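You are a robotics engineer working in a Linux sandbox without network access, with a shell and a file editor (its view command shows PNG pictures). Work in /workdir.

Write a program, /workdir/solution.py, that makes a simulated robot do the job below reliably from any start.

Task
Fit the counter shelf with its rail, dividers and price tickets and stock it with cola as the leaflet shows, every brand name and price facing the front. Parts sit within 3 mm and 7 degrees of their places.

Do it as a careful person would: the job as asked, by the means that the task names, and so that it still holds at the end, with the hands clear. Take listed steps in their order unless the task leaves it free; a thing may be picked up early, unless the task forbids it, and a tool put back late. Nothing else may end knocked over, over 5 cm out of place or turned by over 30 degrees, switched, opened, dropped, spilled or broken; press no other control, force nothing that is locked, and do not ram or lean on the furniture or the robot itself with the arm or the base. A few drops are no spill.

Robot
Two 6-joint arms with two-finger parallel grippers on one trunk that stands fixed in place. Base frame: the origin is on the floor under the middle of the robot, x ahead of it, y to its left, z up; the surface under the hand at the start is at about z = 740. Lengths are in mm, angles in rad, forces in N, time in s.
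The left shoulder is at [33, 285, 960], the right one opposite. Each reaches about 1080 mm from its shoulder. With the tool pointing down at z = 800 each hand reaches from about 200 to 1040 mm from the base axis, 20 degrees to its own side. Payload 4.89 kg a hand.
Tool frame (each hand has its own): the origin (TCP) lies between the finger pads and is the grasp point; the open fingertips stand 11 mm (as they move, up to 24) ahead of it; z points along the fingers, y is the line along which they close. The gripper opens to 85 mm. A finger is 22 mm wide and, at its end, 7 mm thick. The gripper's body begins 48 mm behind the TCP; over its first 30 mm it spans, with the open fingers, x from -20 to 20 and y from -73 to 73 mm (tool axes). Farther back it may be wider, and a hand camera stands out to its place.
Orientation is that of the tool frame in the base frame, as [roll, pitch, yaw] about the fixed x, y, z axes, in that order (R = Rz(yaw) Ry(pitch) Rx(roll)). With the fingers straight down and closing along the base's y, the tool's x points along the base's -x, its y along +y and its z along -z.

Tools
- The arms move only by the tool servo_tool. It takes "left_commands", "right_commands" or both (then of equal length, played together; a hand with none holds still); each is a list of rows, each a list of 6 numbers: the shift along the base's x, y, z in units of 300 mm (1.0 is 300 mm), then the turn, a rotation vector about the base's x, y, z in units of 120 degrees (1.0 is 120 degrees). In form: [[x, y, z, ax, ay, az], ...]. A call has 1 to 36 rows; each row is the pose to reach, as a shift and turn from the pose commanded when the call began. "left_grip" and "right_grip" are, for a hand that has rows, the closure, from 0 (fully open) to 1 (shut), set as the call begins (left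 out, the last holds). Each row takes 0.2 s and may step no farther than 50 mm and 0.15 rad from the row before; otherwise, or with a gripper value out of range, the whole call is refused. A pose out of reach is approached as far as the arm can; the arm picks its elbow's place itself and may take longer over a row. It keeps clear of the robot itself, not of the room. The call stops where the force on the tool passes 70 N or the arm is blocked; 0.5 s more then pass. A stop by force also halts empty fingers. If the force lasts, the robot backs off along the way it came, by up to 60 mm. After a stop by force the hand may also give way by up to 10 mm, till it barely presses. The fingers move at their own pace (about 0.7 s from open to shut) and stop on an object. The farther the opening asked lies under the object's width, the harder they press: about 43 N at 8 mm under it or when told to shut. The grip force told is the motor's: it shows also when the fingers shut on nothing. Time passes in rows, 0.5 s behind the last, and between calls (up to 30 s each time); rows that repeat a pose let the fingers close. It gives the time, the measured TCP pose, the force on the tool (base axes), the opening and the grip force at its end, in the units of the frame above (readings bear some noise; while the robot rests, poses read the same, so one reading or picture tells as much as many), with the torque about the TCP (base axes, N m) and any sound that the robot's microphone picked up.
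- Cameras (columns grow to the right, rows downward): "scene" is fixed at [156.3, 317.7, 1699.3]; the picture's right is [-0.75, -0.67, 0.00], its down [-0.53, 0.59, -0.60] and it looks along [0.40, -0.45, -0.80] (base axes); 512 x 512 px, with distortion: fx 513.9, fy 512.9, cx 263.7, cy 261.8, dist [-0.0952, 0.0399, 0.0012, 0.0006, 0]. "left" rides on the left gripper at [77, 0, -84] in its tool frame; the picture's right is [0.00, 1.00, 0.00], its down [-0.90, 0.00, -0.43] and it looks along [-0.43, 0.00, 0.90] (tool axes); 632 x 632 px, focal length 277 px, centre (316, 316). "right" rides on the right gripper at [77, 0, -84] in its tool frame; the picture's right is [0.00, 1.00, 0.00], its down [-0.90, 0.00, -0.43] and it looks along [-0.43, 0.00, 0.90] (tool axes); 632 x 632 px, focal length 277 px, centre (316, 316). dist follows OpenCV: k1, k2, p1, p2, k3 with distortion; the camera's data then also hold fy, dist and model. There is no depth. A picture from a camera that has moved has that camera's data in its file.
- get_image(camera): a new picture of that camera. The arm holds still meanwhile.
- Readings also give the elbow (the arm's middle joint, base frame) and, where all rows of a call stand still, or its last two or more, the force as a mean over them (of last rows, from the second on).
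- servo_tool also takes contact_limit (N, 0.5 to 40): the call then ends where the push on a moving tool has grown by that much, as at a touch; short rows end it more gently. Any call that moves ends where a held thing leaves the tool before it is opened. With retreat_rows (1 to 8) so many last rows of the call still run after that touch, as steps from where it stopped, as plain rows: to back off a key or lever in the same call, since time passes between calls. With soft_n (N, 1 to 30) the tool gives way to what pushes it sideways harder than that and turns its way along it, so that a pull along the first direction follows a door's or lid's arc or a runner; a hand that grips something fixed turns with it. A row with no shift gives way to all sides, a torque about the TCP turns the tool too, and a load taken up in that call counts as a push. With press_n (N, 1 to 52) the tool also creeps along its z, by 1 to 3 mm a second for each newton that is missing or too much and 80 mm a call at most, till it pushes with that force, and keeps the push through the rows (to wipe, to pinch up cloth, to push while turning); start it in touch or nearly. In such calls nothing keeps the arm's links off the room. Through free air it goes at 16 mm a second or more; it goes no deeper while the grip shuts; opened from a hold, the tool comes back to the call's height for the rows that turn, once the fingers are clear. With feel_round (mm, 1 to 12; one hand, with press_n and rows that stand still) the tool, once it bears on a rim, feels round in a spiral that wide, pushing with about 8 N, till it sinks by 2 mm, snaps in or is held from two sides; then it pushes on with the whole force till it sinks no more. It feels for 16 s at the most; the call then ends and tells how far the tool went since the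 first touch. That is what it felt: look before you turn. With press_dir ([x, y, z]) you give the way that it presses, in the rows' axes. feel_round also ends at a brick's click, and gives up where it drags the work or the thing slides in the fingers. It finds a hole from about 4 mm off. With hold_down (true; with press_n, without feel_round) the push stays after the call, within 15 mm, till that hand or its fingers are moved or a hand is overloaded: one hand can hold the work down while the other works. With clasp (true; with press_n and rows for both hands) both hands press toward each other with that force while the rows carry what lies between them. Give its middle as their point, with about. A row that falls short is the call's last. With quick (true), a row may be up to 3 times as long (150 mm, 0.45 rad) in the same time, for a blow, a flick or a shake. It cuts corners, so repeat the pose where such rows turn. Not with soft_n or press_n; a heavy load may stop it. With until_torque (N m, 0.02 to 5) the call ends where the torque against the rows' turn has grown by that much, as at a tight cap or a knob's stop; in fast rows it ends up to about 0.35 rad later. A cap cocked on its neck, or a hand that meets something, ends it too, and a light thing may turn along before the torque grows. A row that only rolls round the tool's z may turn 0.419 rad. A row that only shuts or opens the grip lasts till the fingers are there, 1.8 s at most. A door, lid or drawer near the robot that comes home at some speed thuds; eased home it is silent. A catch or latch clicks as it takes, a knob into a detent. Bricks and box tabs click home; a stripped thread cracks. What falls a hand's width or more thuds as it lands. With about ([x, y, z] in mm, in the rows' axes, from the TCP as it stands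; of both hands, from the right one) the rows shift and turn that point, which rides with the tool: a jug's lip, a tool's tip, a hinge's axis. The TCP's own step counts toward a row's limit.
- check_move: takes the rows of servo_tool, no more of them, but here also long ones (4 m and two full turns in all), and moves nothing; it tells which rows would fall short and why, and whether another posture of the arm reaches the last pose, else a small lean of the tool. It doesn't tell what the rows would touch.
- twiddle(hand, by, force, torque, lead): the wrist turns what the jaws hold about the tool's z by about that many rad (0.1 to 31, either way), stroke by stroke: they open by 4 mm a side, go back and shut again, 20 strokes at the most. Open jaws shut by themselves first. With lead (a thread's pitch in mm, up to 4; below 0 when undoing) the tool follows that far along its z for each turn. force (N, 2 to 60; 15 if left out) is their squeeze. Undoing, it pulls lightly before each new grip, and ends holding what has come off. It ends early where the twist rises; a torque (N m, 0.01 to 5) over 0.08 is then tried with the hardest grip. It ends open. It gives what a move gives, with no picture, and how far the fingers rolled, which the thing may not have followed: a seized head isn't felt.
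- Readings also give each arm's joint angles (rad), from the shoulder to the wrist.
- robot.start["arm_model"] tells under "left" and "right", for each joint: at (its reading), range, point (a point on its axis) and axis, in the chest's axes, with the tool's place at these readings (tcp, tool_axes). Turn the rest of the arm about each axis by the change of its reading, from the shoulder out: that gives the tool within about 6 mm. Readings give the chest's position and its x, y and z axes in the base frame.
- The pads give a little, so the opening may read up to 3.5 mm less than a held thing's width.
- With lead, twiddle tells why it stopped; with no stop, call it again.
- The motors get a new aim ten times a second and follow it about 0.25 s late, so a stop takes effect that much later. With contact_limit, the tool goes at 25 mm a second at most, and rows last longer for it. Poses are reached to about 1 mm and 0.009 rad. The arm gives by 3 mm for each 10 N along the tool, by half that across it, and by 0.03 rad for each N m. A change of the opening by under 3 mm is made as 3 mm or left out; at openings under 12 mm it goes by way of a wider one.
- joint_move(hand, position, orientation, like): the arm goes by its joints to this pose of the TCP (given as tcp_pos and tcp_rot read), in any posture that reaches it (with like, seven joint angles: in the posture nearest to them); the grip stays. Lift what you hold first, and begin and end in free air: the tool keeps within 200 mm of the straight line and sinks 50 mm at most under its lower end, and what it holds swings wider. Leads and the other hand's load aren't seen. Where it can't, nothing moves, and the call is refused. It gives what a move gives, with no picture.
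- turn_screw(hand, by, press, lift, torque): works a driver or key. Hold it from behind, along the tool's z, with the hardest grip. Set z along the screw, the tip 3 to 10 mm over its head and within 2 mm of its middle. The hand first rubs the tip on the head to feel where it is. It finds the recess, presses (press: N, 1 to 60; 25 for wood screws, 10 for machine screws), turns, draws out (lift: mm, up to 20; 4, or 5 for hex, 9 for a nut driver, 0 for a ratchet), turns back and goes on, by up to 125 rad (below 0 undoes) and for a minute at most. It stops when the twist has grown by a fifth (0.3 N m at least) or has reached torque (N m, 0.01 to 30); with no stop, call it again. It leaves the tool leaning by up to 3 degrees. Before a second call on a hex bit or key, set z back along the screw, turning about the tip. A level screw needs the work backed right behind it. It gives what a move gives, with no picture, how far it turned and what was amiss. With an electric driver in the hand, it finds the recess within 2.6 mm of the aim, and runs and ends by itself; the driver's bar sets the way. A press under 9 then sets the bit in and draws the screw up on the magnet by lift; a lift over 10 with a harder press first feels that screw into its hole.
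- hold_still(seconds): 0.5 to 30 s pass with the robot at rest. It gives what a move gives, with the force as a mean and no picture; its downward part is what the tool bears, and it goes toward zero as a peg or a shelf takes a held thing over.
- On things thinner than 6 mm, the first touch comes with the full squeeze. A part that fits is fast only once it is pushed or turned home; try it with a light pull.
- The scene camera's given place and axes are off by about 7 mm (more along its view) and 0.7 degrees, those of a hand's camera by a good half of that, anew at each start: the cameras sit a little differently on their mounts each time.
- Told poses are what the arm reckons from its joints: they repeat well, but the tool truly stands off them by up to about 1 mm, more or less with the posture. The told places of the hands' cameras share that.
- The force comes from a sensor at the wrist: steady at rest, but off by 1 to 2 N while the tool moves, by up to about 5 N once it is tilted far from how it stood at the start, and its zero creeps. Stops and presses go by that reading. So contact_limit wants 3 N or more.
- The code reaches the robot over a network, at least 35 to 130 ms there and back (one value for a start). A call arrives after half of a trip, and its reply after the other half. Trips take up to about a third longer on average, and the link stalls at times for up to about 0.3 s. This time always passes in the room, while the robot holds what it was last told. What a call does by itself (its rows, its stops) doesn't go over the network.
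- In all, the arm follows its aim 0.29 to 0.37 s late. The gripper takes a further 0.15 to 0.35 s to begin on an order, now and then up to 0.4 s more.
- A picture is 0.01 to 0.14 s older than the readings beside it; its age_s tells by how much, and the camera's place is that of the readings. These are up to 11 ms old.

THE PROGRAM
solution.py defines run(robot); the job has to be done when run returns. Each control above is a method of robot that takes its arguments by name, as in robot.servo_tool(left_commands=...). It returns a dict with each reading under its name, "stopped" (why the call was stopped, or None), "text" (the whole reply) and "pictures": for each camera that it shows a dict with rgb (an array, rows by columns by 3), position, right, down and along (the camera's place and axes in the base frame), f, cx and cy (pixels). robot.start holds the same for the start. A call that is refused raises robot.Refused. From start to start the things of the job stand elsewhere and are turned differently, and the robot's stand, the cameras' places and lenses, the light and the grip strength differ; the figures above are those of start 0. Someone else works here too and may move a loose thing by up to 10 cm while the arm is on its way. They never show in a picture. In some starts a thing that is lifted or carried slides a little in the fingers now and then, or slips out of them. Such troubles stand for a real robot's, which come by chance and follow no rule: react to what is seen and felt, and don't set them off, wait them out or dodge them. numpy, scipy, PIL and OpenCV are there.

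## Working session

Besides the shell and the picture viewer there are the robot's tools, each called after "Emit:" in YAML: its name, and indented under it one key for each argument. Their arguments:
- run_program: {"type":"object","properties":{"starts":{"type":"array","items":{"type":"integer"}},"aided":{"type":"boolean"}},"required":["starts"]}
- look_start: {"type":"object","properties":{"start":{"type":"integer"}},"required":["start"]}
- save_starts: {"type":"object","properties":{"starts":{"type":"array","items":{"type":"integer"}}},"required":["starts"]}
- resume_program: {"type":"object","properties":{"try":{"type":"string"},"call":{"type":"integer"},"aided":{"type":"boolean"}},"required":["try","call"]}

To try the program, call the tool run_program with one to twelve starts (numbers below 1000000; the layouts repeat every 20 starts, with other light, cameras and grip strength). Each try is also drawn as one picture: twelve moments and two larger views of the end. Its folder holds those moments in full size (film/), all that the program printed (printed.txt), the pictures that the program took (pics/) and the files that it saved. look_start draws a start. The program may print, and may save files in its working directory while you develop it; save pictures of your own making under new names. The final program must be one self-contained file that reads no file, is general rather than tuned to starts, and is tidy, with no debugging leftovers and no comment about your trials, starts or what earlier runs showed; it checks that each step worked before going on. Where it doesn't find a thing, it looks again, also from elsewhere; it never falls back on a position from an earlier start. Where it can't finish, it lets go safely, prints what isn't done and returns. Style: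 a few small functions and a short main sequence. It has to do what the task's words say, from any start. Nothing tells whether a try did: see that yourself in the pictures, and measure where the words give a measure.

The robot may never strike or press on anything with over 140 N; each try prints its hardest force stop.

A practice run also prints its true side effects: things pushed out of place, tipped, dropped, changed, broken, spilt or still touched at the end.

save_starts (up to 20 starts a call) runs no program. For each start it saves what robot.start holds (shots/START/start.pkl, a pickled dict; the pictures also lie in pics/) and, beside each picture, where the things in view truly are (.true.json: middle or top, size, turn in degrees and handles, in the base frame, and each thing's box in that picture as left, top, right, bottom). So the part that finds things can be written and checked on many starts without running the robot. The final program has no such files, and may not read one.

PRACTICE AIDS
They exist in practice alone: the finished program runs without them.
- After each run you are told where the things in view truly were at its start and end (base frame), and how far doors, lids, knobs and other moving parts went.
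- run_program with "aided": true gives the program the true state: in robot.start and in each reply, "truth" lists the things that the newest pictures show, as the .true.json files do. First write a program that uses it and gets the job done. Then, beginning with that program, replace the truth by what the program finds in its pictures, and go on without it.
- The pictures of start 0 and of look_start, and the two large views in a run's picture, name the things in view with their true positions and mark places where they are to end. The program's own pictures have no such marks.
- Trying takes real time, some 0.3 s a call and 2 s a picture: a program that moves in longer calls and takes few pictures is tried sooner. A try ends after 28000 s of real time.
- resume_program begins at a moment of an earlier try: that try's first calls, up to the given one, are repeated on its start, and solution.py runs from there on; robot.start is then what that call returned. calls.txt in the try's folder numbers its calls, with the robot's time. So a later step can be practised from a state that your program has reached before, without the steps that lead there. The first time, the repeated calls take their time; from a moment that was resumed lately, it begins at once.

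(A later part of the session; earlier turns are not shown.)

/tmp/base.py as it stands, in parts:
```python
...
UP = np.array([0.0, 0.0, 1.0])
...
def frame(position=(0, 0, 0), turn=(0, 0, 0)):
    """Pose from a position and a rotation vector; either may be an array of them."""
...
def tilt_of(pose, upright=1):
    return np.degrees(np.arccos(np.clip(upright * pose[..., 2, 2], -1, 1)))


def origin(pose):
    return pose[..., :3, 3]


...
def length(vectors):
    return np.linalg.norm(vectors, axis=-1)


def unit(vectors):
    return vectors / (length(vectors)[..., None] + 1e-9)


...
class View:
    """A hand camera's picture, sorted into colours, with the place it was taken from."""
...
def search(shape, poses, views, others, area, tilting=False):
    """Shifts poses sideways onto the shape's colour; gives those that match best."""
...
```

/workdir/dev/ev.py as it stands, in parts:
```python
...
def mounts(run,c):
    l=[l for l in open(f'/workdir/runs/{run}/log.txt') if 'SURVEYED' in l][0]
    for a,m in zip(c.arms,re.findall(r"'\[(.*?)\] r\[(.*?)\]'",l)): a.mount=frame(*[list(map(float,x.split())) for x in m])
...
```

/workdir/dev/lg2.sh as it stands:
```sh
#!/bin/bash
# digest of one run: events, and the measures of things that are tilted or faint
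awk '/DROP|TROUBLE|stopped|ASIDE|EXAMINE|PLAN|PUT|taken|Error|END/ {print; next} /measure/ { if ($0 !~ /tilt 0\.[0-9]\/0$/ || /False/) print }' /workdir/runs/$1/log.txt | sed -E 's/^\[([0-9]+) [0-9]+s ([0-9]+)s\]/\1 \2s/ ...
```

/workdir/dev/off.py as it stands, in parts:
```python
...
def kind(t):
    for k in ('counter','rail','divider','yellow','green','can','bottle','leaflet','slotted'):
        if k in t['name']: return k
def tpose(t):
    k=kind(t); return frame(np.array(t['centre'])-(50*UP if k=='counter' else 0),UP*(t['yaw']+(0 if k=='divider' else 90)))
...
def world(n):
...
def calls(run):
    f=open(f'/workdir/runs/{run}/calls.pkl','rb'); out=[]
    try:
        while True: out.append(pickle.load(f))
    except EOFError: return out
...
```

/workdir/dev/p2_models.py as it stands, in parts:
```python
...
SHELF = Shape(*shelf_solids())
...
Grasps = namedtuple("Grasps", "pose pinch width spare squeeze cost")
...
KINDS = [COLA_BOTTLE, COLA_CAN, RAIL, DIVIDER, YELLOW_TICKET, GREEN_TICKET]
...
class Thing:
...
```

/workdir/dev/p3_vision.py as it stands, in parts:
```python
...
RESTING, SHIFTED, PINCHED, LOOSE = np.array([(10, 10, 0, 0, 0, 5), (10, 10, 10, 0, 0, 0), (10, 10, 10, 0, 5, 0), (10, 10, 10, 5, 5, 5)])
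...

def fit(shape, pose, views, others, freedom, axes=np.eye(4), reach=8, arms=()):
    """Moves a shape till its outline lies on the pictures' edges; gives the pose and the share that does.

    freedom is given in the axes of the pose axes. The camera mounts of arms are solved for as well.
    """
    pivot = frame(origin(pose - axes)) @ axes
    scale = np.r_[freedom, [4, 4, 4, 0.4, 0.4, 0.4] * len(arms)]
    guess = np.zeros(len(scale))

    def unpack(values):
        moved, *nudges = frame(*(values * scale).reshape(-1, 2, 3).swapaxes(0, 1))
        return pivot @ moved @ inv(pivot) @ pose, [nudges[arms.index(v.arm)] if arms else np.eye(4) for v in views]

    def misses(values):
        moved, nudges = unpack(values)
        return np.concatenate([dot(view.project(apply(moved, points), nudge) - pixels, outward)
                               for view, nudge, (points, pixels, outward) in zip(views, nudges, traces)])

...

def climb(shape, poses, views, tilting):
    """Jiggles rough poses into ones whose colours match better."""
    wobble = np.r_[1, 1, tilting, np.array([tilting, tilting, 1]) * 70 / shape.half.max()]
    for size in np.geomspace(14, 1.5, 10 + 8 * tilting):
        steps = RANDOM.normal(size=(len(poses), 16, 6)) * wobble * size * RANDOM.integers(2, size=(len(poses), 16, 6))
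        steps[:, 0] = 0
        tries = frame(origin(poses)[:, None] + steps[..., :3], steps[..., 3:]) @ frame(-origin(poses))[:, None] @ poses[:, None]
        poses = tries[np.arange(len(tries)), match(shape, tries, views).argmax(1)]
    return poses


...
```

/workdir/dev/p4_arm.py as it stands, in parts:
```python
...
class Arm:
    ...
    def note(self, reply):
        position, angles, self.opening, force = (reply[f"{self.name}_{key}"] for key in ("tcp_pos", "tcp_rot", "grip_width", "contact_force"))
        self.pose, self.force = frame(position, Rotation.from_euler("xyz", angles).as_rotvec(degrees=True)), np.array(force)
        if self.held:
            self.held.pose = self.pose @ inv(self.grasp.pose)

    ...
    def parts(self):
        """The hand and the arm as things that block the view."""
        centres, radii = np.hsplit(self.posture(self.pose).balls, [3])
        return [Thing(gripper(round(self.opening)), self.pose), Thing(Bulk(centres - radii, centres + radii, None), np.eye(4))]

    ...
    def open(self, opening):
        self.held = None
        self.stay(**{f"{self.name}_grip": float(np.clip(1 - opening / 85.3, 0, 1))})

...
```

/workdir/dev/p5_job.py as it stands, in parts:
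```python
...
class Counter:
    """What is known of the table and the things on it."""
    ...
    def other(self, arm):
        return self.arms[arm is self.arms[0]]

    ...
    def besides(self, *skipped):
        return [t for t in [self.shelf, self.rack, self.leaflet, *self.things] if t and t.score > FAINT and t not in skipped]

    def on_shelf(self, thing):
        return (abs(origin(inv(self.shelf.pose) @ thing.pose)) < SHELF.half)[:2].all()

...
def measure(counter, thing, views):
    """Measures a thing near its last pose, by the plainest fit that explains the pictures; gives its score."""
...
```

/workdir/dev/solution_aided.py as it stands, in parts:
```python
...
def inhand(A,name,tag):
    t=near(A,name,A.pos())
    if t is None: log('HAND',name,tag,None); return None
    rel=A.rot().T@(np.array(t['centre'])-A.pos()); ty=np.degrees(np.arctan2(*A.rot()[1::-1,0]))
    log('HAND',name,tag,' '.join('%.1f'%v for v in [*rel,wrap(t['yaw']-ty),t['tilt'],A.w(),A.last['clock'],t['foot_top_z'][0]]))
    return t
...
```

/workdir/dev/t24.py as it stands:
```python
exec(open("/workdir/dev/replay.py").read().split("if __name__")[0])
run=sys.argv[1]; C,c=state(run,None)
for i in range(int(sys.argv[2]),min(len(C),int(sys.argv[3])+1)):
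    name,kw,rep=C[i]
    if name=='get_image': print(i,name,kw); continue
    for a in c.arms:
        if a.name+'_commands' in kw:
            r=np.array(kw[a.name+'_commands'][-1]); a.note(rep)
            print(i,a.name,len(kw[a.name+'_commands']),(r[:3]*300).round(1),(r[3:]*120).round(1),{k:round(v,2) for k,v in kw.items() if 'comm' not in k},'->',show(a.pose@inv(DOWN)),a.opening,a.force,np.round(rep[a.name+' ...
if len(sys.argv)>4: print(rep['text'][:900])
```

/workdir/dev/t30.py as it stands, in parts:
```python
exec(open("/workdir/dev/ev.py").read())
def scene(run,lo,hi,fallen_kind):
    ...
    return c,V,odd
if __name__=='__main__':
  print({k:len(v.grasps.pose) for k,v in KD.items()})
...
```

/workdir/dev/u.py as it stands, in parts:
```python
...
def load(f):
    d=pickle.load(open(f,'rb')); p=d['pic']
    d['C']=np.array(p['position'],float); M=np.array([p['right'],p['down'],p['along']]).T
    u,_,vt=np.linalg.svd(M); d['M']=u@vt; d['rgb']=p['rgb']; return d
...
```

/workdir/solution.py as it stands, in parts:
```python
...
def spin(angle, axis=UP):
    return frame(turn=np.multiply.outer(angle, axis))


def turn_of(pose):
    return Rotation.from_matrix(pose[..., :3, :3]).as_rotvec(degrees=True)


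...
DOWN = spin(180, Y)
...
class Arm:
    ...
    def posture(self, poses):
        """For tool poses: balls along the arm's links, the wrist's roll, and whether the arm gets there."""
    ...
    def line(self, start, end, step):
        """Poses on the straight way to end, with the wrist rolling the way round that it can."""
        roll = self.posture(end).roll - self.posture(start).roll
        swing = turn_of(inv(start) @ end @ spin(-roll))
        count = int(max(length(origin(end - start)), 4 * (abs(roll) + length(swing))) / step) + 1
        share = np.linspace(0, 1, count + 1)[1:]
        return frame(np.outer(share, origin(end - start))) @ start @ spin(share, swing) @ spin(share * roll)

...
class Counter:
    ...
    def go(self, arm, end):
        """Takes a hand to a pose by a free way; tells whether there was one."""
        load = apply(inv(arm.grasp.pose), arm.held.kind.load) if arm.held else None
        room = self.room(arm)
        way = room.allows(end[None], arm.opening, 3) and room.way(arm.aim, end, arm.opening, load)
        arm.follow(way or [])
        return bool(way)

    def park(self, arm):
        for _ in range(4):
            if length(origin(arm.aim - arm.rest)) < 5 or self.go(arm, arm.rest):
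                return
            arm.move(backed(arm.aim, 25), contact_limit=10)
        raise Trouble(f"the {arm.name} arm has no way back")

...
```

```bash
cd /workdir/dev; cat > t34.py <<'EOF'
exec(open("/workdir/dev/ev.py").read())
# data set of in-hand measurements and the checks after them
def lp(s):
    m=re.search(r'\[([-\d. ]+)\] r\[([-\d. ]+)\]',s); return frame(list(map(float,m[1].split())),list(map(float,m[2].split())))
data=[]
for d in sorted(glob.glob('/workdir/runs/018_start*')+glob.glob('/workdir/runs/014_start*')):
    run=os.path.basename(d); C=calls(run); L=open(d+'/log.txt').read().split('\n')
    c=Counter(type('R',(),dict(start=C[0][2]))); mounts(run,c)
    first={h:next(x[2]['pictures'][h] for x in C if x[0]=='get_image' and x[1]['camera']==h) for h in('left','right')}
    read=lambda n:{k:v for k,v in next(x[2] for x in C[n::-1] if x[0]=='servo_tool').items() if k not in('truth','text')}
    for a in c.arms:
        n=next(i for i,x in enumerate(C) if x[0]=='get_image' and x[1]['camera']==a.name)
        for b in c.arms: b.note(read(n))
        View(first[a.name],a,a.parts()[:1]+c.other(a).parts())
    taken=None; sh=None; got=0
    for l in L:
        if not l.startswith('['): continue
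        n=int(l[1:].split()[0])
        if ' PLAN ' in l and "('" in l: hand=re.search(r"\('(\w+)'",l)[1]; name=re.search(r'PLAN (\D+?) \[',l)[1]; taken=None
        if 'SURVEYED' in l or ' shelf ' in l: sh=lp(l)
        if ' taken ' in l: taken=(n,lp(l)); item=None
        if 'SURVEY' in l: taken=None
        if ' measure ' in l and taken and C[n][0]==C[n-1][0]=='get_image':
            pics_=[(C[k][1]['camera'],{q:w for q,w in C[k][2]['pictures'][C[k][1]['camera']].items()}) for k in(n-1,n)]
            truth=C[n-1][2]['truth']+C[n][2]['truth']
            if item is None:
                item=dict(run=run,n=n,name=name,hand=hand,taken=taken[1],r0=read(taken[0]),r1=read(n),pics=pics_,truth=truth,shelf=sh,mounts=[a.mount for a in c.arms],bal=[a.balance for a in c.arms],log=l); data.append(item)
            elif 'post' not in item: item['post']=dict(r=read(n),pics=pics_,truth=truth,log=l,n=n)
    del C
pickle.dump(data,open('/tmp/inhand.pkl','wb')); print(len(data))
EOF
python t34.py; ls -la /tmp/inhand.pkl
cat > t35.py <<'EOF'
exec(open("/workdir/dev/ev.py").read())
D=pickle.load(open('/tmp/inhand.pkl','rb')); KN={k.name:k for k in KINDS}
_c=world(0)
def setup(it,post=False):
    c=_c; c.things=[]; c.rack=c.leaflet=None; c.shelf=Thing(SHELF,it['shelf']); k=KN[it['name']]; arm=c.arms[it['hand']=='right']; src=it['post'] if post else it
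    for a,m,b in zip(c.arms,it['mounts'],it['bal']): a.mount,a.balance,a.held=m,b,None; a.note(it['r0'])
    g=inv(it['taken'])@arm.pose
    for a in c.arms: a.note(src['r'] if post else it['r1'])
    prior=arm.pose@inv(g); ts=[t for t in src['truth'] if KD.get(kind(t)) is k]
    if not ts: return None
    true=min(ts,key=lambda t:length(origin(prior)-(70*UP if post else 0)-t['centre']))
    for t in src['truth']:
        if kind(t) in KD and length(np.subtract(t['centre'],true['centre']))>8 and all(length(origin(u.pose)-t['centre'])>8 for u in c.things): c.things.append(Thing(KD[kind(t)].shape,tpose(t),KD[kind(t)]))
    th=Thing(k.shape,prior,k); th.front_known=True; c.things.append(th)
    if not post: arm.held=th; arm.grasp=Grasps(g,None,0,0,0,0)
    V=[View(p,a,a.parts()[:1]+c.other(a).parts()) for h,p in src['pics'] for a in [c.arms[h=='right']]]
    return c,arm,th,V,true
if __name__=='__main__':
  _log=lambda *a:None
  for it in D:
    if it['name'] not in sys.argv[1:]: continue
    s=setup(it)
    if not s: continue
    c,arm,th,V,true=s; prior=origin(th.pose)-true['centre']; sight=V[0].eye-origin(th.pose)
    measure(c,th,V)
    print(it['run'][2:].replace('_start','/'),it['n'],'bear %4d el %d d %d'%(np.degrees(np.arctan2(sight[1],-sight[0])),np.degrees(np.arcsin(unit(sight)[2])),length(sight)),'prior',prior.round(1),'fit',(origin(th.pose)-true['centre']).round(1),'tilt %.1f/%d'%(tilt_of(th.pose),true['tilt']))
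EOF
python t35.py can
```

```text
Traceback (most recent call last):
  File "/workdir/dev/t34.py", line 20, in <module>
    if 'SURVEYED' in l or ' shelf ' in l: sh=lp(l)
                                             ~~^^^
  File "/workdir/dev/t34.py", line 4, in lp
    m=re.search(r'\[([-\d. ]+)\] r\[([-\d. ]+)\]',s); return frame(list(map(float,m[1].split())),list(map(float,m[2].split())))
                                                                                  ~^^^
TypeError: 'NoneType' object is not subscriptable
ls: cannot access '/tmp/inhand.pkl': No such file or directory
Traceback (most recent call last):
  File "/workdir/dev/t35.py", line 2, in <module>
    D=pickle.load(open('/tmp/inhand.pkl','rb')); KN={k.name:k for k in KINDS}
                  ~~~~^^^^^^^^^^^^^^^^^^^^^^^^
FileNotFoundError: [Errno 2] No such file or directory: '/tmp/inhand.pkl'
```

```bash
cd /workdir/dev; sed -i "s/if 'SURVEYED' in l or ' shelf ' in l:/if 'SURVEYED' in l or ']   shelf ' in l:/" t34.py; python t34.py; ls -la /tmp/inhand.pkl; python t35.py can
```

```text
207
-rw-r--r-- 1 agent agent 497818654 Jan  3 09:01 /tmp/inhand.pklTraceback (most recent call last):
  File "/workdir/dev/t35.py", line 25, in <module>
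    measure(c,th,V)
    ~~~~~~~^^^^^^^^
  File "<string>", line 38, in g
  File "<string>", line 49, in <lambda>
  File "<string>", line 26, in _err
AttributeError: 'NoneType' object has no attribute 'truth'
```

```bash
cd /workdir/dev; sed -i 's/^_c=world(0)/_c=world(0); _err=lambda t:""/' t35.py; python t35.py can
```

```text
4/0 177 bear   13 el 32 d 335 prior [0.4 0.4 0.6] fit [0.3 0.8 0.8] tilt 0.4/0
4/0 201 bear   28 el 31 d 336 prior [0.3 0.1 0.6] fit [0.2 0.4 0.4] tilt 0.2/0
4/3 181 bear   15 el 31 d 344 prior [-0.3  0.3 -0.5] fit [-0.2  1.3 -0. ] tilt 0.3/0
4/3 203 bear   15 el 31 d 343 prior [ 0.7 -0.1 -0.5] fit [-0.3  0.5  0.2] tilt 0.2/0
4/3 338 bear   15 el 31 d 342 prior [-0.3 -0.4 -0.4] fit [0.  1.2 0.2] tilt 0.2/1
4/5 404 bear   14 el 30 d 340 prior [ 0.5  0.7 -0.4] fit [ 0.2 -0.1 -1.2] tilt 0.2/0
4/5 428 bear   14 el 30 d 339 prior [ 0.1 -0.6  0.5] fit [ 1.1 -0.4 -0.8] tilt 0.4/0
4/5 514 bear    0 el 30 d 339 prior [ 0.2  0.1 -0.1] fit [ 0.4  0.  -1.2] tilt 0.4/0
4/5 540 bear   14 el 30 d 340 prior [ 0.4 -0.4  0.1] fit [ 0.7 -0.7  0. ] tilt 0.1/0
4/7 239 bear   14 el 31 d 336 prior [-0.6 -0.2 -0.5] fit [-0.4  0.2  0. ] tilt 0.1/0
8/20 234 bear   16 el 30 d 331 prior [0.4 0.  0.2] fit [0.1 1.  0.7] tilt 0.3/0
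8/20 261 bear   30 el 31 d 332 prior [0.6 0.8 0. ] fit [ 0.7  0.3 -0.3] tilt 0.5/0
8/20 335 bear   16 el 31 d 333 prior [0.8 0.1 0.2] fit [0.5 0.3 0.5] tilt 0.1/0
8/20 361 bear   31 el 30 d 332 prior [ 0.6 -0.1  0.2] fit [ 1.3 -0.1 -0.2] tilt 0.1/0
8/21 182 bear    0 el 30 d 327 prior [ 0.6 -0.6  0.1] fit [ 1.7  0.2 -0.2] tilt 0.3/0
8/21 209 bear   15 el 30 d 329 prior [ 1.1 -0.5 -0.3] fit [ 2.1  0.  -0.4] tilt 0.3/0
8/21 293 bear    0 el 30 d 327 prior [ 0.6 -0.   0.2] fit [ 2.   0.2 -0.2] tilt 0.4/0
8/21 361 bear    0 el 31 d 331 prior [ 0.3 -1.2 -0.1] fit [-0.1 -0.4  0.9] tilt 0.1/0
8/21 388 bear    0 el 31 d 407 prior [ 0.7  0.2 -0.5] fit [0.3 0.6 0.6] tilt 0.2/0
8/22 188 bear   14 el 31 d 329 prior [-0.4  0.9  0.4] fit [-0.3  0.6  0.5] tilt 0.2/0
8/22 216 bear   29 el 31 d 328 prior [-0.  -0.4  0. ] fit [-0.1 -0.1 -0.2] tilt 0.2/0
8/22 295 bear   14 el 31 d 329 prior [-0.   0.5 -0.4] fit [ 0.2 -0.1 -0.4] tilt 0.2/0
8/22 320 bear   14 el 31 d 329 prior [-0.2  0.4 -0.1] fit [ 0.1 -0.2 -0.4] tilt 0.5/1
8/23 256 bear   14 el 30 d 338 prior [-0.2  0.4 -0.5] fit [ 0.5  0.4 -1.2] tilt 0.1/0
8/23 278 bear   15 el 30 d 339 prior [ 0.4 -0.1  0. ] fit [ 0.   0.8 -0.1] tilt 0.2/0
8/23 359 bear   14 el 30 d 338 prior [0.7 0.  0. ] fit [ 1.8  0.2 -1.1] tilt 0.3/0
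8/23 384 bear   14 el 30 d 339 prior [ 0.2 -0.2 -0.5] fit [ 0.9  0.9 -1. ] tilt 0.1/0
8/23 544 bear   29 el 31 d 417 prior [-0.2 -0.3 -0. ] fit [-0.4  0.7  0.4] tilt 0.2/0
8/23 579 bear   44 el 30 d 339 prior [ 0.5 -0.1 -0.2] fit [-0.1  0.2  0.6] tilt 0.3/0
8/23 607 bear   60 el 30 d 338 prior [0.7 0.6 0.4] fit [-0.   0.7  1.1] tilt 0.3/0
8/23 633 bear   45 el 30 d 338 prior [-0.6  0.7 -0.2] fit [-0.9  0.7  0.5] tilt 0.2/0
8/23 659 bear   45 el 30 d 338 prior [ 0.7 -0.6 -0.1] fit [-0.1 -0.1  0.2] tilt 0.2/0
8/23 685 bear   30 el 31 d 416 prior [-0.  -0.1 -0.1] fit [-0.   0.2 -0.1] tilt 0.1/0
8/23 710 bear   30 el 31 d 416 prior [-0.3 -0.1 -0.1] fit [-0.3  1.6  0.4] tilt 0.2/1
8/24 222 bear  -29 el 31 d 335 prior [ 0.4 -0.2 -0.3] fit [-0.5  0.6  1.2] tilt 0.3/0
8/24 249 bear    0 el 31 d 408 prior [0.1 0.7 0. ] fit [-0.2  1.   0.7] tilt 0.3/0
8/24 328 bear    0 el 31 d 331 prior [ 1.3  0.7 -0.2] fit [ 1.3  0.9 -0.5] tilt 0.4/0
8/24 354 bear   15 el 31 d 330 prior [ 1.   0.1 -0. ] fit [ 1.6  0.1 -0.1] tilt 0.2/0
8/24 422 bear    0 el 31 d 410 prior [ 0.4  2.  -0.5] fit [0.5 1.4 0.3] tilt 0.0/0
8/25 191 bear    0 el 32 d 405 prior [ 1.2 -0.3 -0.4] fit [0.7 0.4 0.2] tilt 0.3/0
8/25 250 bear   15 el 31 d 327 prior [ 0.4 -0.6 25.8] fit [ 0.4 -0.6 25.8] tilt 0.3/1
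8/26 189 bear   13 el 30 d 335 prior [ 0.7  0.1 -0. ] fit [1.  0.1 0. ] tilt 0.2/0
8/26 213 bear   13 el 30 d 335 prior [0.1 0.7 0.2] fit [0.2 0.1 0.3] tilt 0.6/1
8/26 287 bear   13 el 30 d 335 prior [ 1.2 -0.1  0.1] fit [ 2.1  0.1 -0.6] tilt 0.2/0
8/26 314 bear   14 el 31 d 335 prior [-0.4  0.4  0. ] fit [0.3 0.4 0.2] tilt 0.2/0
8/27 189 bear   15 el 31 d 340 prior [0.8 0.1 0.1] fit [0.1 0.  0.4] tilt 0.1/0
8/27 213 bear   15 el 31 d 341 prior [0.6 0.3 6.3] fit [0.5 0.1 0. ] tilt 0.1/0
8/27 291 bear    0 el 31 d 340 prior [ 0.4  0.3 -0.4] fit [-0.4 -0.1  0. ] tilt 0.0/0
8/27 317 bear   15 el 31 d 340 prior [ 0.3 -0.5 -0.2] fit [-0.6 -0.5  0.3] tilt 0.4/0
8/28 189 bear    0 el 31 d 340 prior [ 1.  -0.5 -0.2] fit [ 1.9  0.7 -1.2] tilt 0.5/1
8/28 214 bear   30 el 31 d 339 prior [ 0.4 -1.  -0.6] fit [ 3.  -0.2 -2. ] tilt 0.3/1
8/28 283 bear    0 el 32 d 417 prior [ 1.3  0.5 -0. ] fit [0.1 1.1 0.7] tilt 0.5/1
8/28 353 bear   14 el 31 d 416 prior [0.5 0.1 0.3] fit [ 1.6 -0.3 -1.1] tilt 0.2/0
8/28 430 bear    0 el 31 d 340 prior [ 0.8  0.5 -0.3] fit [ 1.3  1.4 -0.4] tilt 0.3/1
8/28 455 bear    0 el 31 d 417 prior [0.4 0.6 0.3] fit [-0.   1.4  0.3] tilt 0.1/0
8/29 272 bear   14 el 30 d 334 prior [0.1 0.  1.7] fit [-0.5 -0.3  0.8] tilt 0.3/0
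8/29 295 bear   14 el 31 d 413 prior [ 0.2  0.9 -0.6] fit [ 0.5  0.1 -0.1] tilt 0.3/0
8/29 371 bear   14 el 30 d 334 prior [ 0.8  0.  -0.4] fit [ 0.8 -0.6  0.2] tilt 0.4/0
8/29 398 bear   14 el 30 d 335 prior [ 0.9  0.4 -0.5] fit [ 0.3 -0.   0.6] tilt 0.1/0
8/30 190 bear   15 el 31 d 335 prior [-0.9 -0.1  0.1] fit [ 0.4  1.3 -0.2] tilt 0.4/0
8/30 217 bear   15 el 31 d 335 prior [ 0.2 -0.  -0.2] fit [ 0.5  0.6 -0.2] tilt 0.1/0
8/30 297 bear    0 el 31 d 334 prior [-0.4  0.6 -0.1] fit [-0.5  1.  -0.2] tilt 0.3/0
8/30 321 bear   15 el 31 d 335 prior [0.6 0.5 0.2] fit [-0.   0.9  0.3] tilt 0.3/0
8/31 191 bear   14 el 31 d 322 prior [ 0.5 -0.  -0.1] fit [ 0.2 -0.1  0.8] tilt 0.3/0
8/31 217 bear   29 el 31 d 322 prior [ 0.5 -0.3 -0.4] fit [ 0.6 -0.2  0.3] tilt 0.1/0
8/31 361 bear   14 el 31 d 323 prior [0.6 0.2 0.1] fit [-0.5 -0.1  1.4] tilt 0.4/0
8/31 387 bear   14 el 31 d 323 prior [-0.1  0.4  0.2] fit [-0.2 -0.1  1. ] tilt 0.4/0
```

```bash
cd /workdir/dev; cat > t36.py <<'EOF'
exec(open("/workdir/dev/t35.py").read().split("if __name__")[0]); _log=lambda *a:None
import inspect
src=open('/workdir/dev/p3_vision.py').read(); src=src[src.index('def fit('):src.index('def climb')]
src=src.replace('def fit(','def fitb(').replace('scale = np.r_[freedom, ','scale = np.r_[freedom, BIAS, 0,0,0,0,').replace("- pixels, outward)\n","- pixels, outward) + values[6+k]*BIAS[k]\n").replace("for view, nudge, (points, pixels, outward) in zip(views, nudges, traces)])","for k,(view, nudge, (points, pixels, outward)) in enumerate(zip(views, nudges, traces))])")
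exec(src)
res={}
for it in D:
    s=setup(it)
    if not s: continue
    c,arm,th,V,true=s; ts=[t for t in it['truth'] if 'counter' in t['name']]
    if not ts or not c.on_shelf(th) or length(origin(th.pose)-true['centre'])>8: continue
    se=origin(fit(SHELF,c.shelf.pose,V,c.things,0.3*RESTING)[0])-ts[0]['centre']; se[2]=0
    O=c.besides(th); out={'prior':th.pose,'now':fit(th.shape,th.pose,V,O,SHIFTED,arm.pose)[0]}
    for sg in(.07,.15,.3): out['h%.2f'%sg]=fit(th.shape,th.pose,V,O,np.array([sg,sg,10,0,0,0]))[0]
    BIAS=[.5,.5]; out['bias']=fitb(th.shape,th.pose,V,O,SHIFTED,arm.pose)[0]
    out['bias h.2']=fitb(th.shape,th.pose,V,O,np.array([.2,.2,10,0,0,0]))[0]
    for k,p in out.items(): res.setdefault(it['name'].split()[-1],{}).setdefault(k,[]).append(origin(p)-true['centre']-se)
for name,r in res.items():
    print(name)
    for k,e in r.items(): e=np.array(e); print('  %-9s n%d mean'%(k,len(e)),e.mean(0).round(2),'sd',e.std(0).round(2),'worst',np.sort(length(e[:,:2]))[-3:].round(1))
EOF
time python t36.py
```

```text
rail
  prior     n20 mean [-0.47 -0.31  0.11] sd [2.32 0.92 1.36] worst [ 1.9  2.  10.5]
  now       n20 mean [-0.5  -0.17 -0.22] sd [2.4  0.73 2.16] worst [ 2.   2.  10.5]
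  h0.07     n20 mean [-0.47 -0.31 -0.18] sd [2.32 0.92 2.07] worst [ 1.9  2.  10.6]
  h0.15     n20 mean [-0.5  -0.31 -0.13] sd [2.34 0.91 1.93] worst [ 1.8  2.1 10.6]
  h0.30     n20 mean [-0.59 -0.27 -0.12] sd [2.34 0.88 2.02] worst [ 1.6  2.  10.7]
  bias      n20 mean [-0.52  0.07 -0.33] sd [2.38 0.57 2.11] worst [ 1.9  2.1 10.4]
  bias h.2  n20 mean [-0.56 -0.3  -0.31] sd [2.32 0.9  1.89] worst [ 1.8  2.1 10.6]
divider
  prior     n46 mean [ 0.12 -0.31  0.08] sd [0.56 1.84 0.62] worst [ 1.6  2.2 11.9]
  now       n46 mean [-0.26 -0.15  0.99] sd [0.67 1.49 0.89] worst [1.7 1.9 9.3]
  h0.07     n46 mean [ 0.12 -0.3   0.92] sd [0.56 1.84 1.06] worst [ 1.6  2.2 11.9]
  h0.15     n46 mean [ 0.1  -0.28  0.96] sd [0.54 1.84 1.07] worst [ 1.6  2.2 11.9]
  h0.30     n46 mean [ 0.06 -0.2   0.96] sd [0.51 1.84 1.03] worst [ 1.9  2.2 11.9]
  bias      n46 mean [-0.27 -0.14  0.56] sd [0.68 1.5  0.81] worst [1.9 1.9 9.3]
  bias h.2  n46 mean [ 0.07 -0.26  0.56] sd [0.53 1.84 1.04] worst [ 1.6  2.2 11.9]
can
  prior     n59 mean [0.33 0.   0.04] sd [0.54 0.63 0.91] worst [1.7 1.7 1.8]
  now       n59 mean [ 0.45  0.2  -0.01] sd [0.75 0.54 0.68] worst [1.9 2.1 3.2]
  h0.07     n59 mean [0.34 0.01 0.06] sd [0.54 0.62 0.47] worst [1.6 1.7 1.8]
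  h0.15     n59 mean [0.36 0.03 0.06] sd [0.52 0.56 0.46] worst [1.6 1.6 1.7]
  h0.30     n59 mean [0.4  0.12 0.04] sd [0.52 0.5  0.48] worst [1.5 1.6 1.6]
  bias      n59 mean [ 0.48  0.22 -0.04] sd [0.76 0.53 0.68] worst [1.9 2.1 3.2]
  bias h.2  n59 mean [0.38 0.05 0.05] sd [0.51 0.52 0.47] worst [1.6 1.6 1.6]
bottle
  prior     n51 mean [ 0.06 -0.29  0.1 ] sd [0.53 0.68 0.75] worst [1.5 1.7 2.1]
  now       n51 mean [ 0.38 -0.27 -0.59] sd [0.69 0.61 0.44] worst [1.7 2.  2.1]
  h0.07     n51 mean [ 0.07 -0.29 -0.33] sd [0.53 0.66 0.38] worst [1.4 1.7 2.1]
  h0.15     n51 mean [ 0.09 -0.28 -0.35] sd [0.53 0.64 0.37] worst [1.4 1.6 2.1]
  h0.30     n51 mean [ 0.18 -0.26 -0.41] sd [0.55 0.6  0.36] worst [1.4 1.5 2.1]
  bias      n51 mean [ 0.41 -0.28 -0.6 ] sd [0.68 0.6  0.41] worst [1.8 2.1 2.1]
  bias h.2  n51 mean [ 0.12 -0.26 -0.37] sd [0.53 0.62 0.37] worst [1.4 1.5 2.1]
real	1m8.861s
user	1m7.166s
sys	0m1.673s
```

```bash
cd /workdir/dev; cat > t37.py <<'EOF'
exec(open("/workdir/dev/t35.py").read().split("if __name__")[0]); _log=lambda *a:None
for it in D:
    s=setup(it)
    if not s: continue
    c,arm,th,V,true=s
    if length(origin(th.pose)-true['centre'])>2.5 or true['tilt']>1: print(it['run'],it['n'],it['name'],(origin(th.pose)-true['centre']).round(1),true['tilt'],true['yaw'],'|',re.sub(r' +',' ',it['log'].split('measure')[1])[:150])
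EOF
python t37.py; for r in 20 24; do grep -B7 -A3 "does not go down" ../runs/018_start$r/log.txt | sed -E 's/^\[([0-9]+) [0-9]+s ([0-9]+)s\]/\1/; s/\[ +/[/g; s/ +/ /g; s/\. / /g; s/\.\]/]/g' | cut -c1-190; done
```

```text
014_start5 83 rail [-2.   1.   2.2] 7 -90.0 |  rail True [470.5 -50.3 842.9] r[-7.7 0. 0.1] [0.14, 0.62] 2 ERR [ 0.5 0.7 -2.1] yaw 0.1 tilt 7.7/7
014_start5 111 rail [-0.3 -0.8 -3.1] 0 -90.0 |  rail True [468. -48.8 848.5] r[-0.4 -0.2 -0. ] [0.6, 0.61] 2 ERR [ 0. 0.2 -1.5] yaw -0.0 tilt 0.5/0
014_start5 139 rail [-1.  -0.1 -2.4] 0 -90.0 |  rail True [467.6 -49.3 847.6] r[ 0. 0. -0.1] [0.62, 0.6] 2 ERR [ 0.6 0.7 -2.4] yaw -0.1 tilt 0.0/0
014_start5 168 rail [ 3.7 -1.   0.7] 6 -90.0 |  rail True [469.3 -48.2 841.6] r[-0.7 -1.3 -0.1] [0.38, 0.47] 2 ERR [ 3.3 0.8 -5.4] yaw -0.1 tilt 1.5/6
014_start5 312 divider [ 0.9 -4.8 -1.3] 1 -177.0 |  divider True [517.8 -57.9 860.5] r[0. 0.2 2.7] [0.44, 0.41] 2 ERR [-1.2 -0.9 0.5] yaw -0.3 tilt 0.2/1
018_start23 87 divider [ 3.5  0.1 24. ] 8 -180.0 |  divider 0.29 [683.6 36.5 839.4] r[0.3 7.4 0.1] [0.17, 0.29] 2 ERR [-0.4 0.5 1.4] yaw 0.1 tilt 7.5/8
018_start23 142 divider [ 4.2 -0.8 22.6] 7 0.0 |  divider 0.35 [681.8 -49.1 841.1] r[ 10.6 0.1 179.6] [0.22, 0.35] 2 ERR [-1.2 -0.1 2.1] yaw -0.1 tilt 6.8/7
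018_start23 411 bottle [-0.5 -1.9  1.7] 0 -84.0 |  bottle 0.34 [654. -6.9 944.8] r[0.4 0.4 7.3] [0.34, 0.32] lead 13 2 ERR [-1. 0.1 -1.2] yaw 1.3 tilt 0.6/0
018_start24 528 green ticket [ 0.7 -0.3  4.5] 0 -90.0 |  green ticket 0.61 [636.3 -35.4 805.7] r[-0.2 -0.3 -0.1] [0.61, 0.65] lead 78 2 ERR [ 1.3 0.6 -0.3] yaw -0.1 tilt 0.4/0
018_start25 250 can [ 0.4 -0.6 25.8] 1 -87.0 |  can False [ 565.5 -178.1 916.5] r[ 0.4 0. -0.2] [0.11, 0.13] 2 ERR [ 0.5 -0.1 25.5] yaw -3.2 tilt 0.4/1
018_start27 58 rail [-0.2 -0.6  3.8] 0 90.0 |  rail 0.61 [520.2 -50. 843.1] r[ -0.1 0.2 -179.8] [0.61, 0.68] 2 ERR [ 0.2 -1. -0.9] yaw 0.2 tilt 0.1/0
018_start27 91 divider [ 0.7 -0.   3.2] 0 0.0 |  divider 0.61 [584.4 35.9 855.1] r[ 0. -0.1 -0. ] [0.61, 0.62] 2 ERR [ 0.4 -0.1 0.1] yaw -0.0 tilt 0.1/0
018_start27 213 can [0.6 0.3 6.3] 0 -88.0 |  can 0.58 [ 615.7 -179. 910. ] r[-0.2 -0.4 1.7] [0.58, 0.59] lead 31 2 ERR [0.7 0. 0. ] yaw -0.3 tilt 0.4/0
018_start27 343 bottle [-0.1 -0.4  3. ] 0 -96.0 |  bottle 0.29 [555.8 -5.5 944.4] r[ 0.6 0.1 -5. ] [0.29, 0.29] lead 18 2 ERR [-0.2 0.5 -0.6] yaw 1.0 tilt 0.6/0
018_start29 345 bottle [-0.1  0.1  3.7] 0 -92.0 |  bottle 0.36 [664.3 28.7 942.7] r[-0. 0.2 -1.3] [0.36, 0.37] lead 15 2 ERR [ 0.3 -0.3 -0.3] yaw 0.7 tilt 0.2/0
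43 leaflet [877.8 -221.2 740 ] r[0 0 3.1] 0.74
43 SURVEYED [627.3 -149.2 740 ] r[0 0 0.1] ['[5.8 1.2 4.6] r[-0.1 -0.6 -0.2]', '[-1.6 1 5 ] r[-0.5 0.5 -0.5]'] 14 things [9.0, 9.0, 9.0, 9.0, 9.0, 9.0, 9.0, 9.0, 9.0, 9.0, 9.0, 9.0, 9.0, 9.0
43 PLAN rail [469.5 -160.2 770.5] r[0 0 -1.1] ('right', 'tilts 0 0', 5.0, '[582.5 -149.2 792.5] r[-0 -0 -179.9]')
50 taken [469.2 -160.4 770.5] r[0 0 -1.1] 0.90 4.9 ERR [0.2 0.6 0.5] yaw -0.1 tilt 0.0/0
57 measure rail 0.61 [570.1 -149 848.6] r[0.1 -0.3 -179.8] [0.61, 0.6] 2 ERR [0.1 0 1.6] yaw 0.2 tilt 0.2/0
57 shelf [627.3 -149.6 740 ] r[0 0 0.1] 0.60 ERR [0.3 0.4 0 ] yaw 0.1 tilt 0.0/0
58 line_up [0.3 0.4 -0.1] [-0.1 -0 0.2] -> [0.3 0.4 -0.1] [-0.1 -0 0.2] 0
71 TROUBLE the rail does not go down support 0.60
74 SURVEY
88 measure bottle 0.54 [829.1 90.5 838 ] r[0 -0 43.5] [0.52, 0.52, 0.52, 0.54] lead 15 6 ERR [-0.9 0.5 -0 ] yaw 0.5 tilt 0.0/0
88 measure bottle 0.56 [661.4 147.7 838 ] r[0 0 162.4] [0.56, 0.56, 0.56, 0.56] lead 12 6 ERR [-0.6 0.7 0 ] yaw 0.4 tilt 0.0/0
104 measure divider 0.64 [748.6 136.6 800 ] r[-0 -0 -180] [0.64, 0.65, 0.64, 0.64] 2 ERR [0.6 0.6 0 ] yaw 0.0 tilt 0.0/0
104 PUT divider [0.43]
104 PLAN divider [540.3 -30.1 778 ] r[0 0 91.1] ('left', 'tilts 0 0', 4.0, '[747.5 50.2 800 ] r[-0 -0 -180]')
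112 taken [540.5 -31.2 778 ] r[0 0 90.9] 0.85 3.8 ERR [0.5 -0.2 0 ] yaw -0.1 tilt 0.0/0
120 measure divider 0.59 [734.2 50.1 858.6] r[0 -0.1 -180 ] [0.59, 0.55] 2 ERR [0.2 0.1 0.6] yaw 0.0 tilt 0.1/0
120 shelf [727.1 49.8 740 ] r[0 0 0] 0.57 ERR [0.1 -0.2 0 ] yaw 0.0 tilt 0.0/0
122 line_up [0.7 0.5 0.8] [0.1 -0 0.1] -> [0.4 -0.5 -0.1] [0.1 -0 0.1] 1
132 TROUBLE the divider does not go down support 0.57
135 SURVEY
149 measure bottle 0.50 [630.8 312.4 838 ] r[0 0 -113.9] [0.5, 0.47, 0.5, 0.5] lead 16 6 ERR [-0.2 -0.6 0 ] yaw 1.1 tilt 0.0/0
149 measure bottle 0.41 [761.6 297.3 838 ] r[0 0 118] [0.39, 0.34, 0.41, 0.4] lead 7 6 ERR [-0.4 -1.7 0 ] yaw -1.0 tilt 0.0/0
```

```bash
cd /workdir/dev; python t24.py 018_start20 57 74 | cut -c1-170; python t24.py 018_start24 120 134 | cut -c1-170; ./lg2.sh 018_start20 | sed -n '3,9p';  ./lg2.sh 018_start24 | sed -n '9,14p'
```

```text
57 get_image {'camera': 'right'}
58 right 4 [ 12.5  -2.9 -14.5] [-2.5 -0.   0.1] {} -> [ 582.7 -152.6  859.5] r[ -1.9  -1.9 -90.1] 4.9 [-0.2  0.2 -0.9]  
59 right 3 [0. 0. 0.] [-0.  0.  0.] {} -> [ 582.5 -152.5  859.6] r[ -1.9  -1.9 -90.1] 4.9 [-0.4  0.  -0.9]  
60 right 3 [-0.  1.  0.] [-0.  0.  0.] {} -> [ 582.7 -151.   859.3] r[ -1.9  -1.9 -90.1] 4.9 [ 0.   0.5 -0.8]  
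61 right 3 [-0.  1.  0.] [-0.  0.  0.] {} -> [ 583.2 -150.4  859. ] r[ -1.9  -1.9 -90.1] 4.9 [-0.5  0.  -0.8]  
62 right 3 [-0.  1.  0.] [-0.  0.  0.] {} -> [ 582.6 -149.7  859.7] r[ -1.9  -1.9 -90.1] 4.9 [-0.5  0.1 -0.9]  
63 right 3 [-0.  1.  0.] [-0.  0.  0.] {} -> [ 582.5 -148.3  859.5] r[ -1.9  -1.9 -90.1] 4.9 [-0.3  0.6 -0.4]  
64 right 3 [-0.  1.  0.] [-0.  0.  0.] {} -> [ 583.2 -147.5  859.3] r[ -1.9  -1.9 -90.1] 4.9 [-0.1  0.2 -1.3]  
65 right 3 [-0.  1.  0.] [-0.  0.  0.] {} -> [ 583.1 -146.8  859.5] r[ -2.  -2. -90.] 4.9 [-0.6 -0.9 -0.6]  
66 right 3 [-0.  1.  0.] [-0.  0.  0.] {} -> [ 582.9 -146.8  859.6] r[ -2.   -2.  -90.1] 4.9 [-0.3 -4.6  0.2]  
67 right 9 [ 0.  -3.4 -7.5] [ 2.5  0.  -0. ] {} -> [ 582.5 -148.5  852.2] r[  0.1  -0.1 -90.1] 4.9 [ 0.2 -0.8 -1. ]  
68 right 13 [  0.    0.  -37.3] [-0. -0. -0.] {'contact_limit': 6} -> [ 582.5 -148.8  821.2] r[  0.2   0.  -90.1] 4.9 [ 0.2 -0.2  0.3]  stopped in row 13 (right hand): th
69 right 3 [ 0.   0.3 -6.3] [-0. -0. -0.] {'contact_limit': 6} -> [ 582.5 -148.8  821.2] r[  0.2   0.  -90.1] 4.9 [ 0.  -0.4 -0.2]  stopped in row 3 (right hand): the for
70 right 3 [ 0.   0.3 -6.3] [-0. -0. -0.] {'contact_limit': 6} -> [ 582.4 -148.8  821.2] r[  0.2   0.  -90.1] 4.9 [ 0.1 -0.3  0. ]  stopped in row 3 (right hand): the for
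71 right 4 [ 0.  0. 30.] [-0. -0. -0.] {} -> [ 582.5 -148.7  851.2] r[  0.2   0.  -90.1] 4.9 [-0.1  0.7 -1.5]  
72 left 2 [ 0.   0.  33.1] [-0.  0.  0.] {} -> [ 398.  -103.5 1020. ] r[ -4.2 -29.8 -14.8] 85.1 [1.8 0.2 0.2]  
73 left 19 [ 72.  553.3 110. ] [ 3.9 29.8 14.7] {} -> [ 469.1  449.7 1129.9] r[-0.2  0.1 -0.2] 85.1 [0.5 0.9 0.5]  
74 left 3 [0. 0. 0.] [ 0. -0. -0.] {'left_grip': 0.0} -> [ 469.2  449.4 1129.9] r[ 0.   0.1 -0.2] 85.1 [0.4 1.  0.5]  
120 get_image {'camera': 'left'}
121 left 3 [ 9.6 -0.4 -5.1] [ 0. -0. -0.] {} -> [744.4  49.4 873.5] r[-0.1  0.  -0.1] 3.8 [ 0.  -0.6 -0.5]  
122 left 1 [0.7 0.4 0.8] [ 0.1 -0.   0.1] {} -> [744.7  50.4 874.4] r[-0.1  0.  -0.1] 3.8 [-0.3 -0.6 -0.6]  
123 left 3 [0. 0. 0.] [0. 0. 0.] {} -> [744.6  50.3 874.4] r[-0.1  0.  -0.1] 3.8 [-0.8 -0.5 -0.6]  
124 left 3 [1. 0. 0.] [0. 0. 0.] {} -> [746.1  50.4 874.4] r[-0.1  0.  -0.1] 3.8 [-0.1  0.1 -0.6]  
125 left 3 [1. 0. 0.] [0. 0. 0.] {} -> [747.6  50.4 874.2] r[-0.1  0.  -0.1] 3.8 [-0.5 -0.3 -0.9]  
126 left 3 [1. 0. 0.] [0. 0. 0.] {} -> [748.4  49.9 874.2] r[-0.1  0.  -0.1] 3.8 [-0.7 -0.3 -0.7]  
127 left 3 [1. 0. 0.] [0. 0. 0.] {} -> [749.   49.9 875.4] r[-0.1  0.2 -0.1] 3.8 [-3.8 -0.8 -1.2]  
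128 left 1 [-1.5 -0.   0. ] [ 0.  0. -0.] {} -> [748.1  50.9 874.9] r[-0.1 -0.   0. ] 3.8 [-0.3 -0.7 -1. ]  
129 left 20 [  0.    0.  -57.6] [ 0. -0.  0.] {'contact_limit': 6} -> [748.1  49.8 824.9] r[-0.1  0.1 -0.1] 3.8 [0.3 0.  1.3]  stopped in row 20 (left hand): the force on
130 left 3 [ 0.2  0.3 -7.4] [ 0. -0.  0.] {'contact_limit': 6} -> [748.2  49.9 824.8] r[-0.1  0.1 -0.1] 3.8 [ 0.  -0.2  0.7]  stopped in row 3 (left hand): the force on t
131 left 3 [ 0.1  0.2 -7.3] [ 0.  0. -0.] {'contact_limit': 6} -> [748.3  50.  824.8] r[-0.1  0.1 -0.1] 3.8 [-0.3  0.3  0.5]  stopped in row 3 (left hand): the force on t
132 left 4 [ 0.  0. 30.] [ 0. -0.  0.] {} -> [748.5  50.5 854.9] r[-0.1  0.  -0.1] 3.8 [ 0.4 -1.2 -1.2]  
133 right 1 [ 0.   0.  23.1] [-0. -0. -0.] {} -> [ 644.7 -104.1 1020.1] r[ 15.9 -27.4  58.4] 85.0 [-0.6 -0.6 -1.2]  
134 right 14 [-175.5 -345.4  110. ] [-15.7  27.2 -58.6] {} -> [ 469.4 -449.1 1130.2] r[ 0.4 -0.3 -0.3] 85.0 [0. 0. 0.]  
71 440s TROUBLE the rail does not go down support 0.60
88 490s PLAN rail [582.1 -148.1 825.8] r[-0.1 -0.2 179.9] ('right', 'tilts 0 0', 5.0, '[582.5 -149.4 792.5] r[0 0 0.2]')
115 558s PUT rail [0.61]
115 560s PLAN divider [435.2 -67.9 778 ] r[0 0 89] ('left', 'tilts 0 0', 4.0, '[647 -63.2 800 ] r[-0 -0 -179.9]')
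124 579s taken [436.5 -66.9 778 ] r[0 0 88.6] 0.77 4.0 ERR [0.5 1.1 0 ] yaw -0.4 tilt 0.0/0
152 639s PUT divider [0.53]
152 641s PLAN divider [431.8 -252.5 778 ] r[-0 -0 -91.1] ('right', 'tilts 0 0', 4.0, '[647.6 -149.2 800 ] r[0 0 0.1]')
132 547s TROUBLE the divider does not go down support 0.57
149 595s PLAN divider [747.9 50.5 834.6] r[0 0.1 179.9] ('left', 'tilts 0 0', 4.0, '[747.5 50.2 800 ] r[-0 -0 -180]')
175 646s PUT divider [0.32]
175 648s PLAN divider [501.2 161.3 778 ] r[0 0 90.6] ('left', 'tilts 0 0', 4.0, '[747.5 -35.8 800 ] r[0 0 0]')
183 663s taken [500.8 161.5 778 ] r[0 0 91] 0.86 3.8 ERR [-0.2 0.5 0 ] yaw 0.0 tilt 0.0/0
208 718s PUT divider [0.23]
```

```bash
cd /workdir; cat > dev/x_probe.py <<'EOF'

def run(robot):
    import pickle
    c = Counter(robot); c.area = np.array([(200, -900), (1300, 900)]); R = np.random.default_rng(); out = []
    for k in range(14):
        worker = c.arms[k % 2]; watcher = c.other(worker)
        for a in c.arms: c.park(a)
        while True:
            spot = np.array([R.uniform(450, 790), R.uniform(-280, 200), 0.])
            tool = frame(spot + R.uniform(1000, 1030) * UP) @ spin(R.choice([0, 0, 0, 30, -30, 90, -90, 180])) @ spin(R.choice([0, 0, 15, -15, 30]), Y) @ DOWN
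            try:
                if c.go(worker, tool): break
            except Blocked: pass
        n = 0
        while n < 55:
            bearing, tilt, distance = R.uniform(-120, 120), R.choice([30, 15]), R.choice([210, 280])
            pose = frame(spot + R.uniform(900, 1080) * UP) @ spin(bearing) @ spin(-tilt, Y) @ DOWN @ frame((0.5 * distance - 20, 0, -distance))
            poses = watcher.line(watcher.aim, pose, 12)
            if not watcher.posture(poses).reached.all(): continue
            poses = np.r_[poses[:-28][::-1][::max(1, (len(poses) - 28 + 7) // 8)][::-1], poses[-28:]]
            rows = np.c_[origin(poses - watcher.aim) / 300, turn_of(poses @ inv(watcher.aim)) / 120]
            n += 1
            try: r = robot.check_move(**{f"{watcher.name}_commands": rows.tolist()})
            except robot.Refused as e: print(e); continue
            out.append((worker.name, worker.pose, poses, r['text']))
    pickle.dump(out, open('probe.pkl', 'wb'))
EOF
cat dev/p[1-5]_*.py dev/x_probe.py > solution.py
```

```text
(no output)
```

Emit:
run_program:
  starts: [1,2]
  aided: true

```text
start 1: the program ran to its end; ended at 250 s after 826 calls; force stops 0; side effects: none; picture: runs/019_start1/film.png
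truly, at the start (base frame, mm): front rail middle [376.0, 28.0, 770.0], turned -92.0 degrees; shelf divider middle [344.0, 122.0, 778.0], turned -92.0 degrees; shelf divider middle [337.0, -62.0, 778.0], turned -92.0 degrees; shelf divider middle [308.0, 131.0, 778.0], turned -92.0 degrees; yellow price ticket middle [299.0, -109.0, 773.0], turned -92.0 degrees; green price ticket middle [302.0, -14.0, 773.0], turned -92.0 degrees; small cola bottle middle [682.0, 313.0, 838.0], turned 76.0 degrees; small cola bottle middle [694.0, 151.0, 838.0], turned 142.0 degrees; small cola bottle middle [602.0, 386.0, 838.0], turned 4.0 degrees; small cola bottle middle [519.0, 263.0, 838.0], turned -75.0 degrees; slim cola can middle [614.0, -279.0, 807.0], turned 41.0 degrees; slim cola can middle [639.0, -394.0, 807.0], turned 44.0 degrees; slim cola can middle [340.0, -280.0, 807.0], turned 17.0 degrees; slim cola can middle [485.0, -419.0, 807.0], turned -102.0 degrees; counter shelf middle [527.0, 0.0, 790.0], turned -90.0 degrees; slotted block middle [340.0, 30.0, 750.0], turned -92.0 degrees
truly, at the end (base frame, mm): front rail middle [376.0, 28.0, 770.0], turned -92.0 degrees; shelf divider middle [344.0, 122.0, 778.0], turned -92.0 degrees; shelf divider middle [337.0, -62.0, 778.0], turned -92.0 degrees; shelf divider middle [308.0, 131.0, 778.0], turned -92.0 degrees; yellow price ticket middle [299.0, -109.0, 773.0], turned -92.0 degrees; green price ticket middle [302.0, -14.0, 773.0], turned -92.0 degrees; small cola bottle middle [682.0, 313.0, 838.0], turned 76.0 degrees; small cola bottle middle [694.0, 151.0, 838.0], turned 142.0 degrees; small cola bottle middle [602.0, 386.0, 838.0], turned 4.0 degrees; small cola bottle middle [519.0, 263.0, 838.0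], turned -75.0 degrees; slim cola can middle [614.0, -279.0, 807.0], turned 41.0 degrees; slim cola can middle [639.0, -394.0, 807.0], turned 44.0 degrees; slim cola can middle [340.0, -280.0, 807.0], turned 17.0 degrees; slim cola can middle [485.0, -419.0, 807.0], turned -102.0 degrees; counter shelf middle [527.0, 0.0, 790.0], turned -90.0 degrees; slotted block middle [340.0, 30.0, 750.0], turned -92.0 degrees

start 2: the program ran to its end; ended at 196 s after 826 calls; force stops 0; side effects: none; picture: runs/019_start2/film.png
truly, at the start (base frame, mm): front rail middle [542.0, -44.0, 770.0], turned -84.0 degrees; shelf divider middle [497.0, 44.0, 778.0], turned -84.0 degrees; shelf divider middle [516.0, -139.0, 778.0], turned -84.0 degrees; shelf divider middle [460.0, 48.0, 778.0], turned -84.0 degrees; yellow price ticket middle [485.0, -191.0, 773.0], turned -84.0 degrees; green price ticket middle [475.0, -96.0, 773.0], turned -84.0 degrees; small cola bottle middle [765.0, 340.0, 838.0], turned 100.0 degrees; small cola bottle middle [873.0, 123.0, 838.0], turned 47.0 degrees; small cola bottle middle [639.0, 268.0, 838.0], turned 93.0 degrees; small cola bottle middle [546.0, 185.0, 838.0], turned -178.0 degrees; slim cola can middle [873.0, -285.0, 807.0], turned 47.0 degrees; slim cola can middle [508.0, -427.0, 807.0], turned 111.0 degrees; slim cola can middle [636.0, -495.0, 807.0], turned 162.0 degrees; slim cola can middle [660.0, -361.0, 807.0], turned -70.0 degrees; counter shelf middle [677.0, -100.0, 790.0], turned -90.0 degrees; slotted block middle [506.0, -48.0, 750.0], turned -84.0 degrees
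truly, at the end (base frame, mm): front rail middle [542.0, -44.0, 770.0], turned -84.0 degrees; shelf divider middle [497.0, 44.0, 778.0], turned -84.0 degrees; shelf divider middle [516.0, -139.0, 778.0], turned -84.0 degrees; shelf divider middle [460.0, 48.0, 778.0], turned -84.0 degrees; yellow price ticket middle [485.0, -191.0, 773.0], turned -84.0 degrees; green price ticket middle [475.0, -96.0, 773.0], turned -84.0 degrees; small cola bottle middle [765.0, 340.0, 838.0], turned 100.0 degrees; small cola bottle middle [873.0, 123.0, 838.0], turned 47.0 degrees; small cola bottle middle [639.0, 268.0, 838.0], turned 93.0 degrees; small cola bottle middle [546.0, 185.0, 838.0], turned -178.0 degrees; slim cola can middle [873.0, -285.0, 807.0], turned 47.0 degrees; slim cola can middle [508.0, -427.0, 807.0], turned 111.0 degrees; slim cola can middle [636.0, -495.0, 807.0], turned 162.0 degrees; slim cola can middle [660.0, -361.0, 807.0], turned -70.0 degrees; counter shelf middle [677.0, -100.0, 790.0], turned -90.0 degrees; slotted block middle [506.0, -48.0, 750.0], turned -84.0 degrees
```

```bash
cd /workdir/dev; cat > t38.py <<'EOF'
from off import *
from collections import Counter as Cn
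P=sum((pickle.load(open(f'/workdir/runs/019_start{k}/probe.pkl','rb')) for k in(1,2)),[])
print(Cn(re.sub(r'[\d.]+','#',p[3])[:90] for p in P).most_common(6))
print([p[3] for p in P if 'meet' in p[3]][0][:700])
EOF
python t38.py
```

```text
[('every row is in reach', 1157), ('left hand would fall short: row #, #, #, #, #, #, #, #, #, #, #, #, #, #, #, #, #, #, #, #', 103), ('right hand would fall short: row #, #, #, #, #, #, #, #, #, #, #, #, #, #, #, #, #, #, #, ', 63), ('left hand would fall short: row #, # (row #: the arm would meet the other arm; short by # ', 14), ('right hand would fall short: row #, #, #, # (row #: the arm would meet the other arm; shor', 13), ('right hand would fall short: row #, #, #, #, #, #, #, # (row #: the arm would meet the oth', 9)]
right hand would fall short: row 17, 18, 19, 20, 21, 22, 23, 24, 25, 26, 27, 28, 29, 30, 31, 32, 33, 34, 35, 36 (row 17: the arm would meet the other arm; short by 11.0 mm and 0.017 rad; no clear posture reaches the last pose from here)
```

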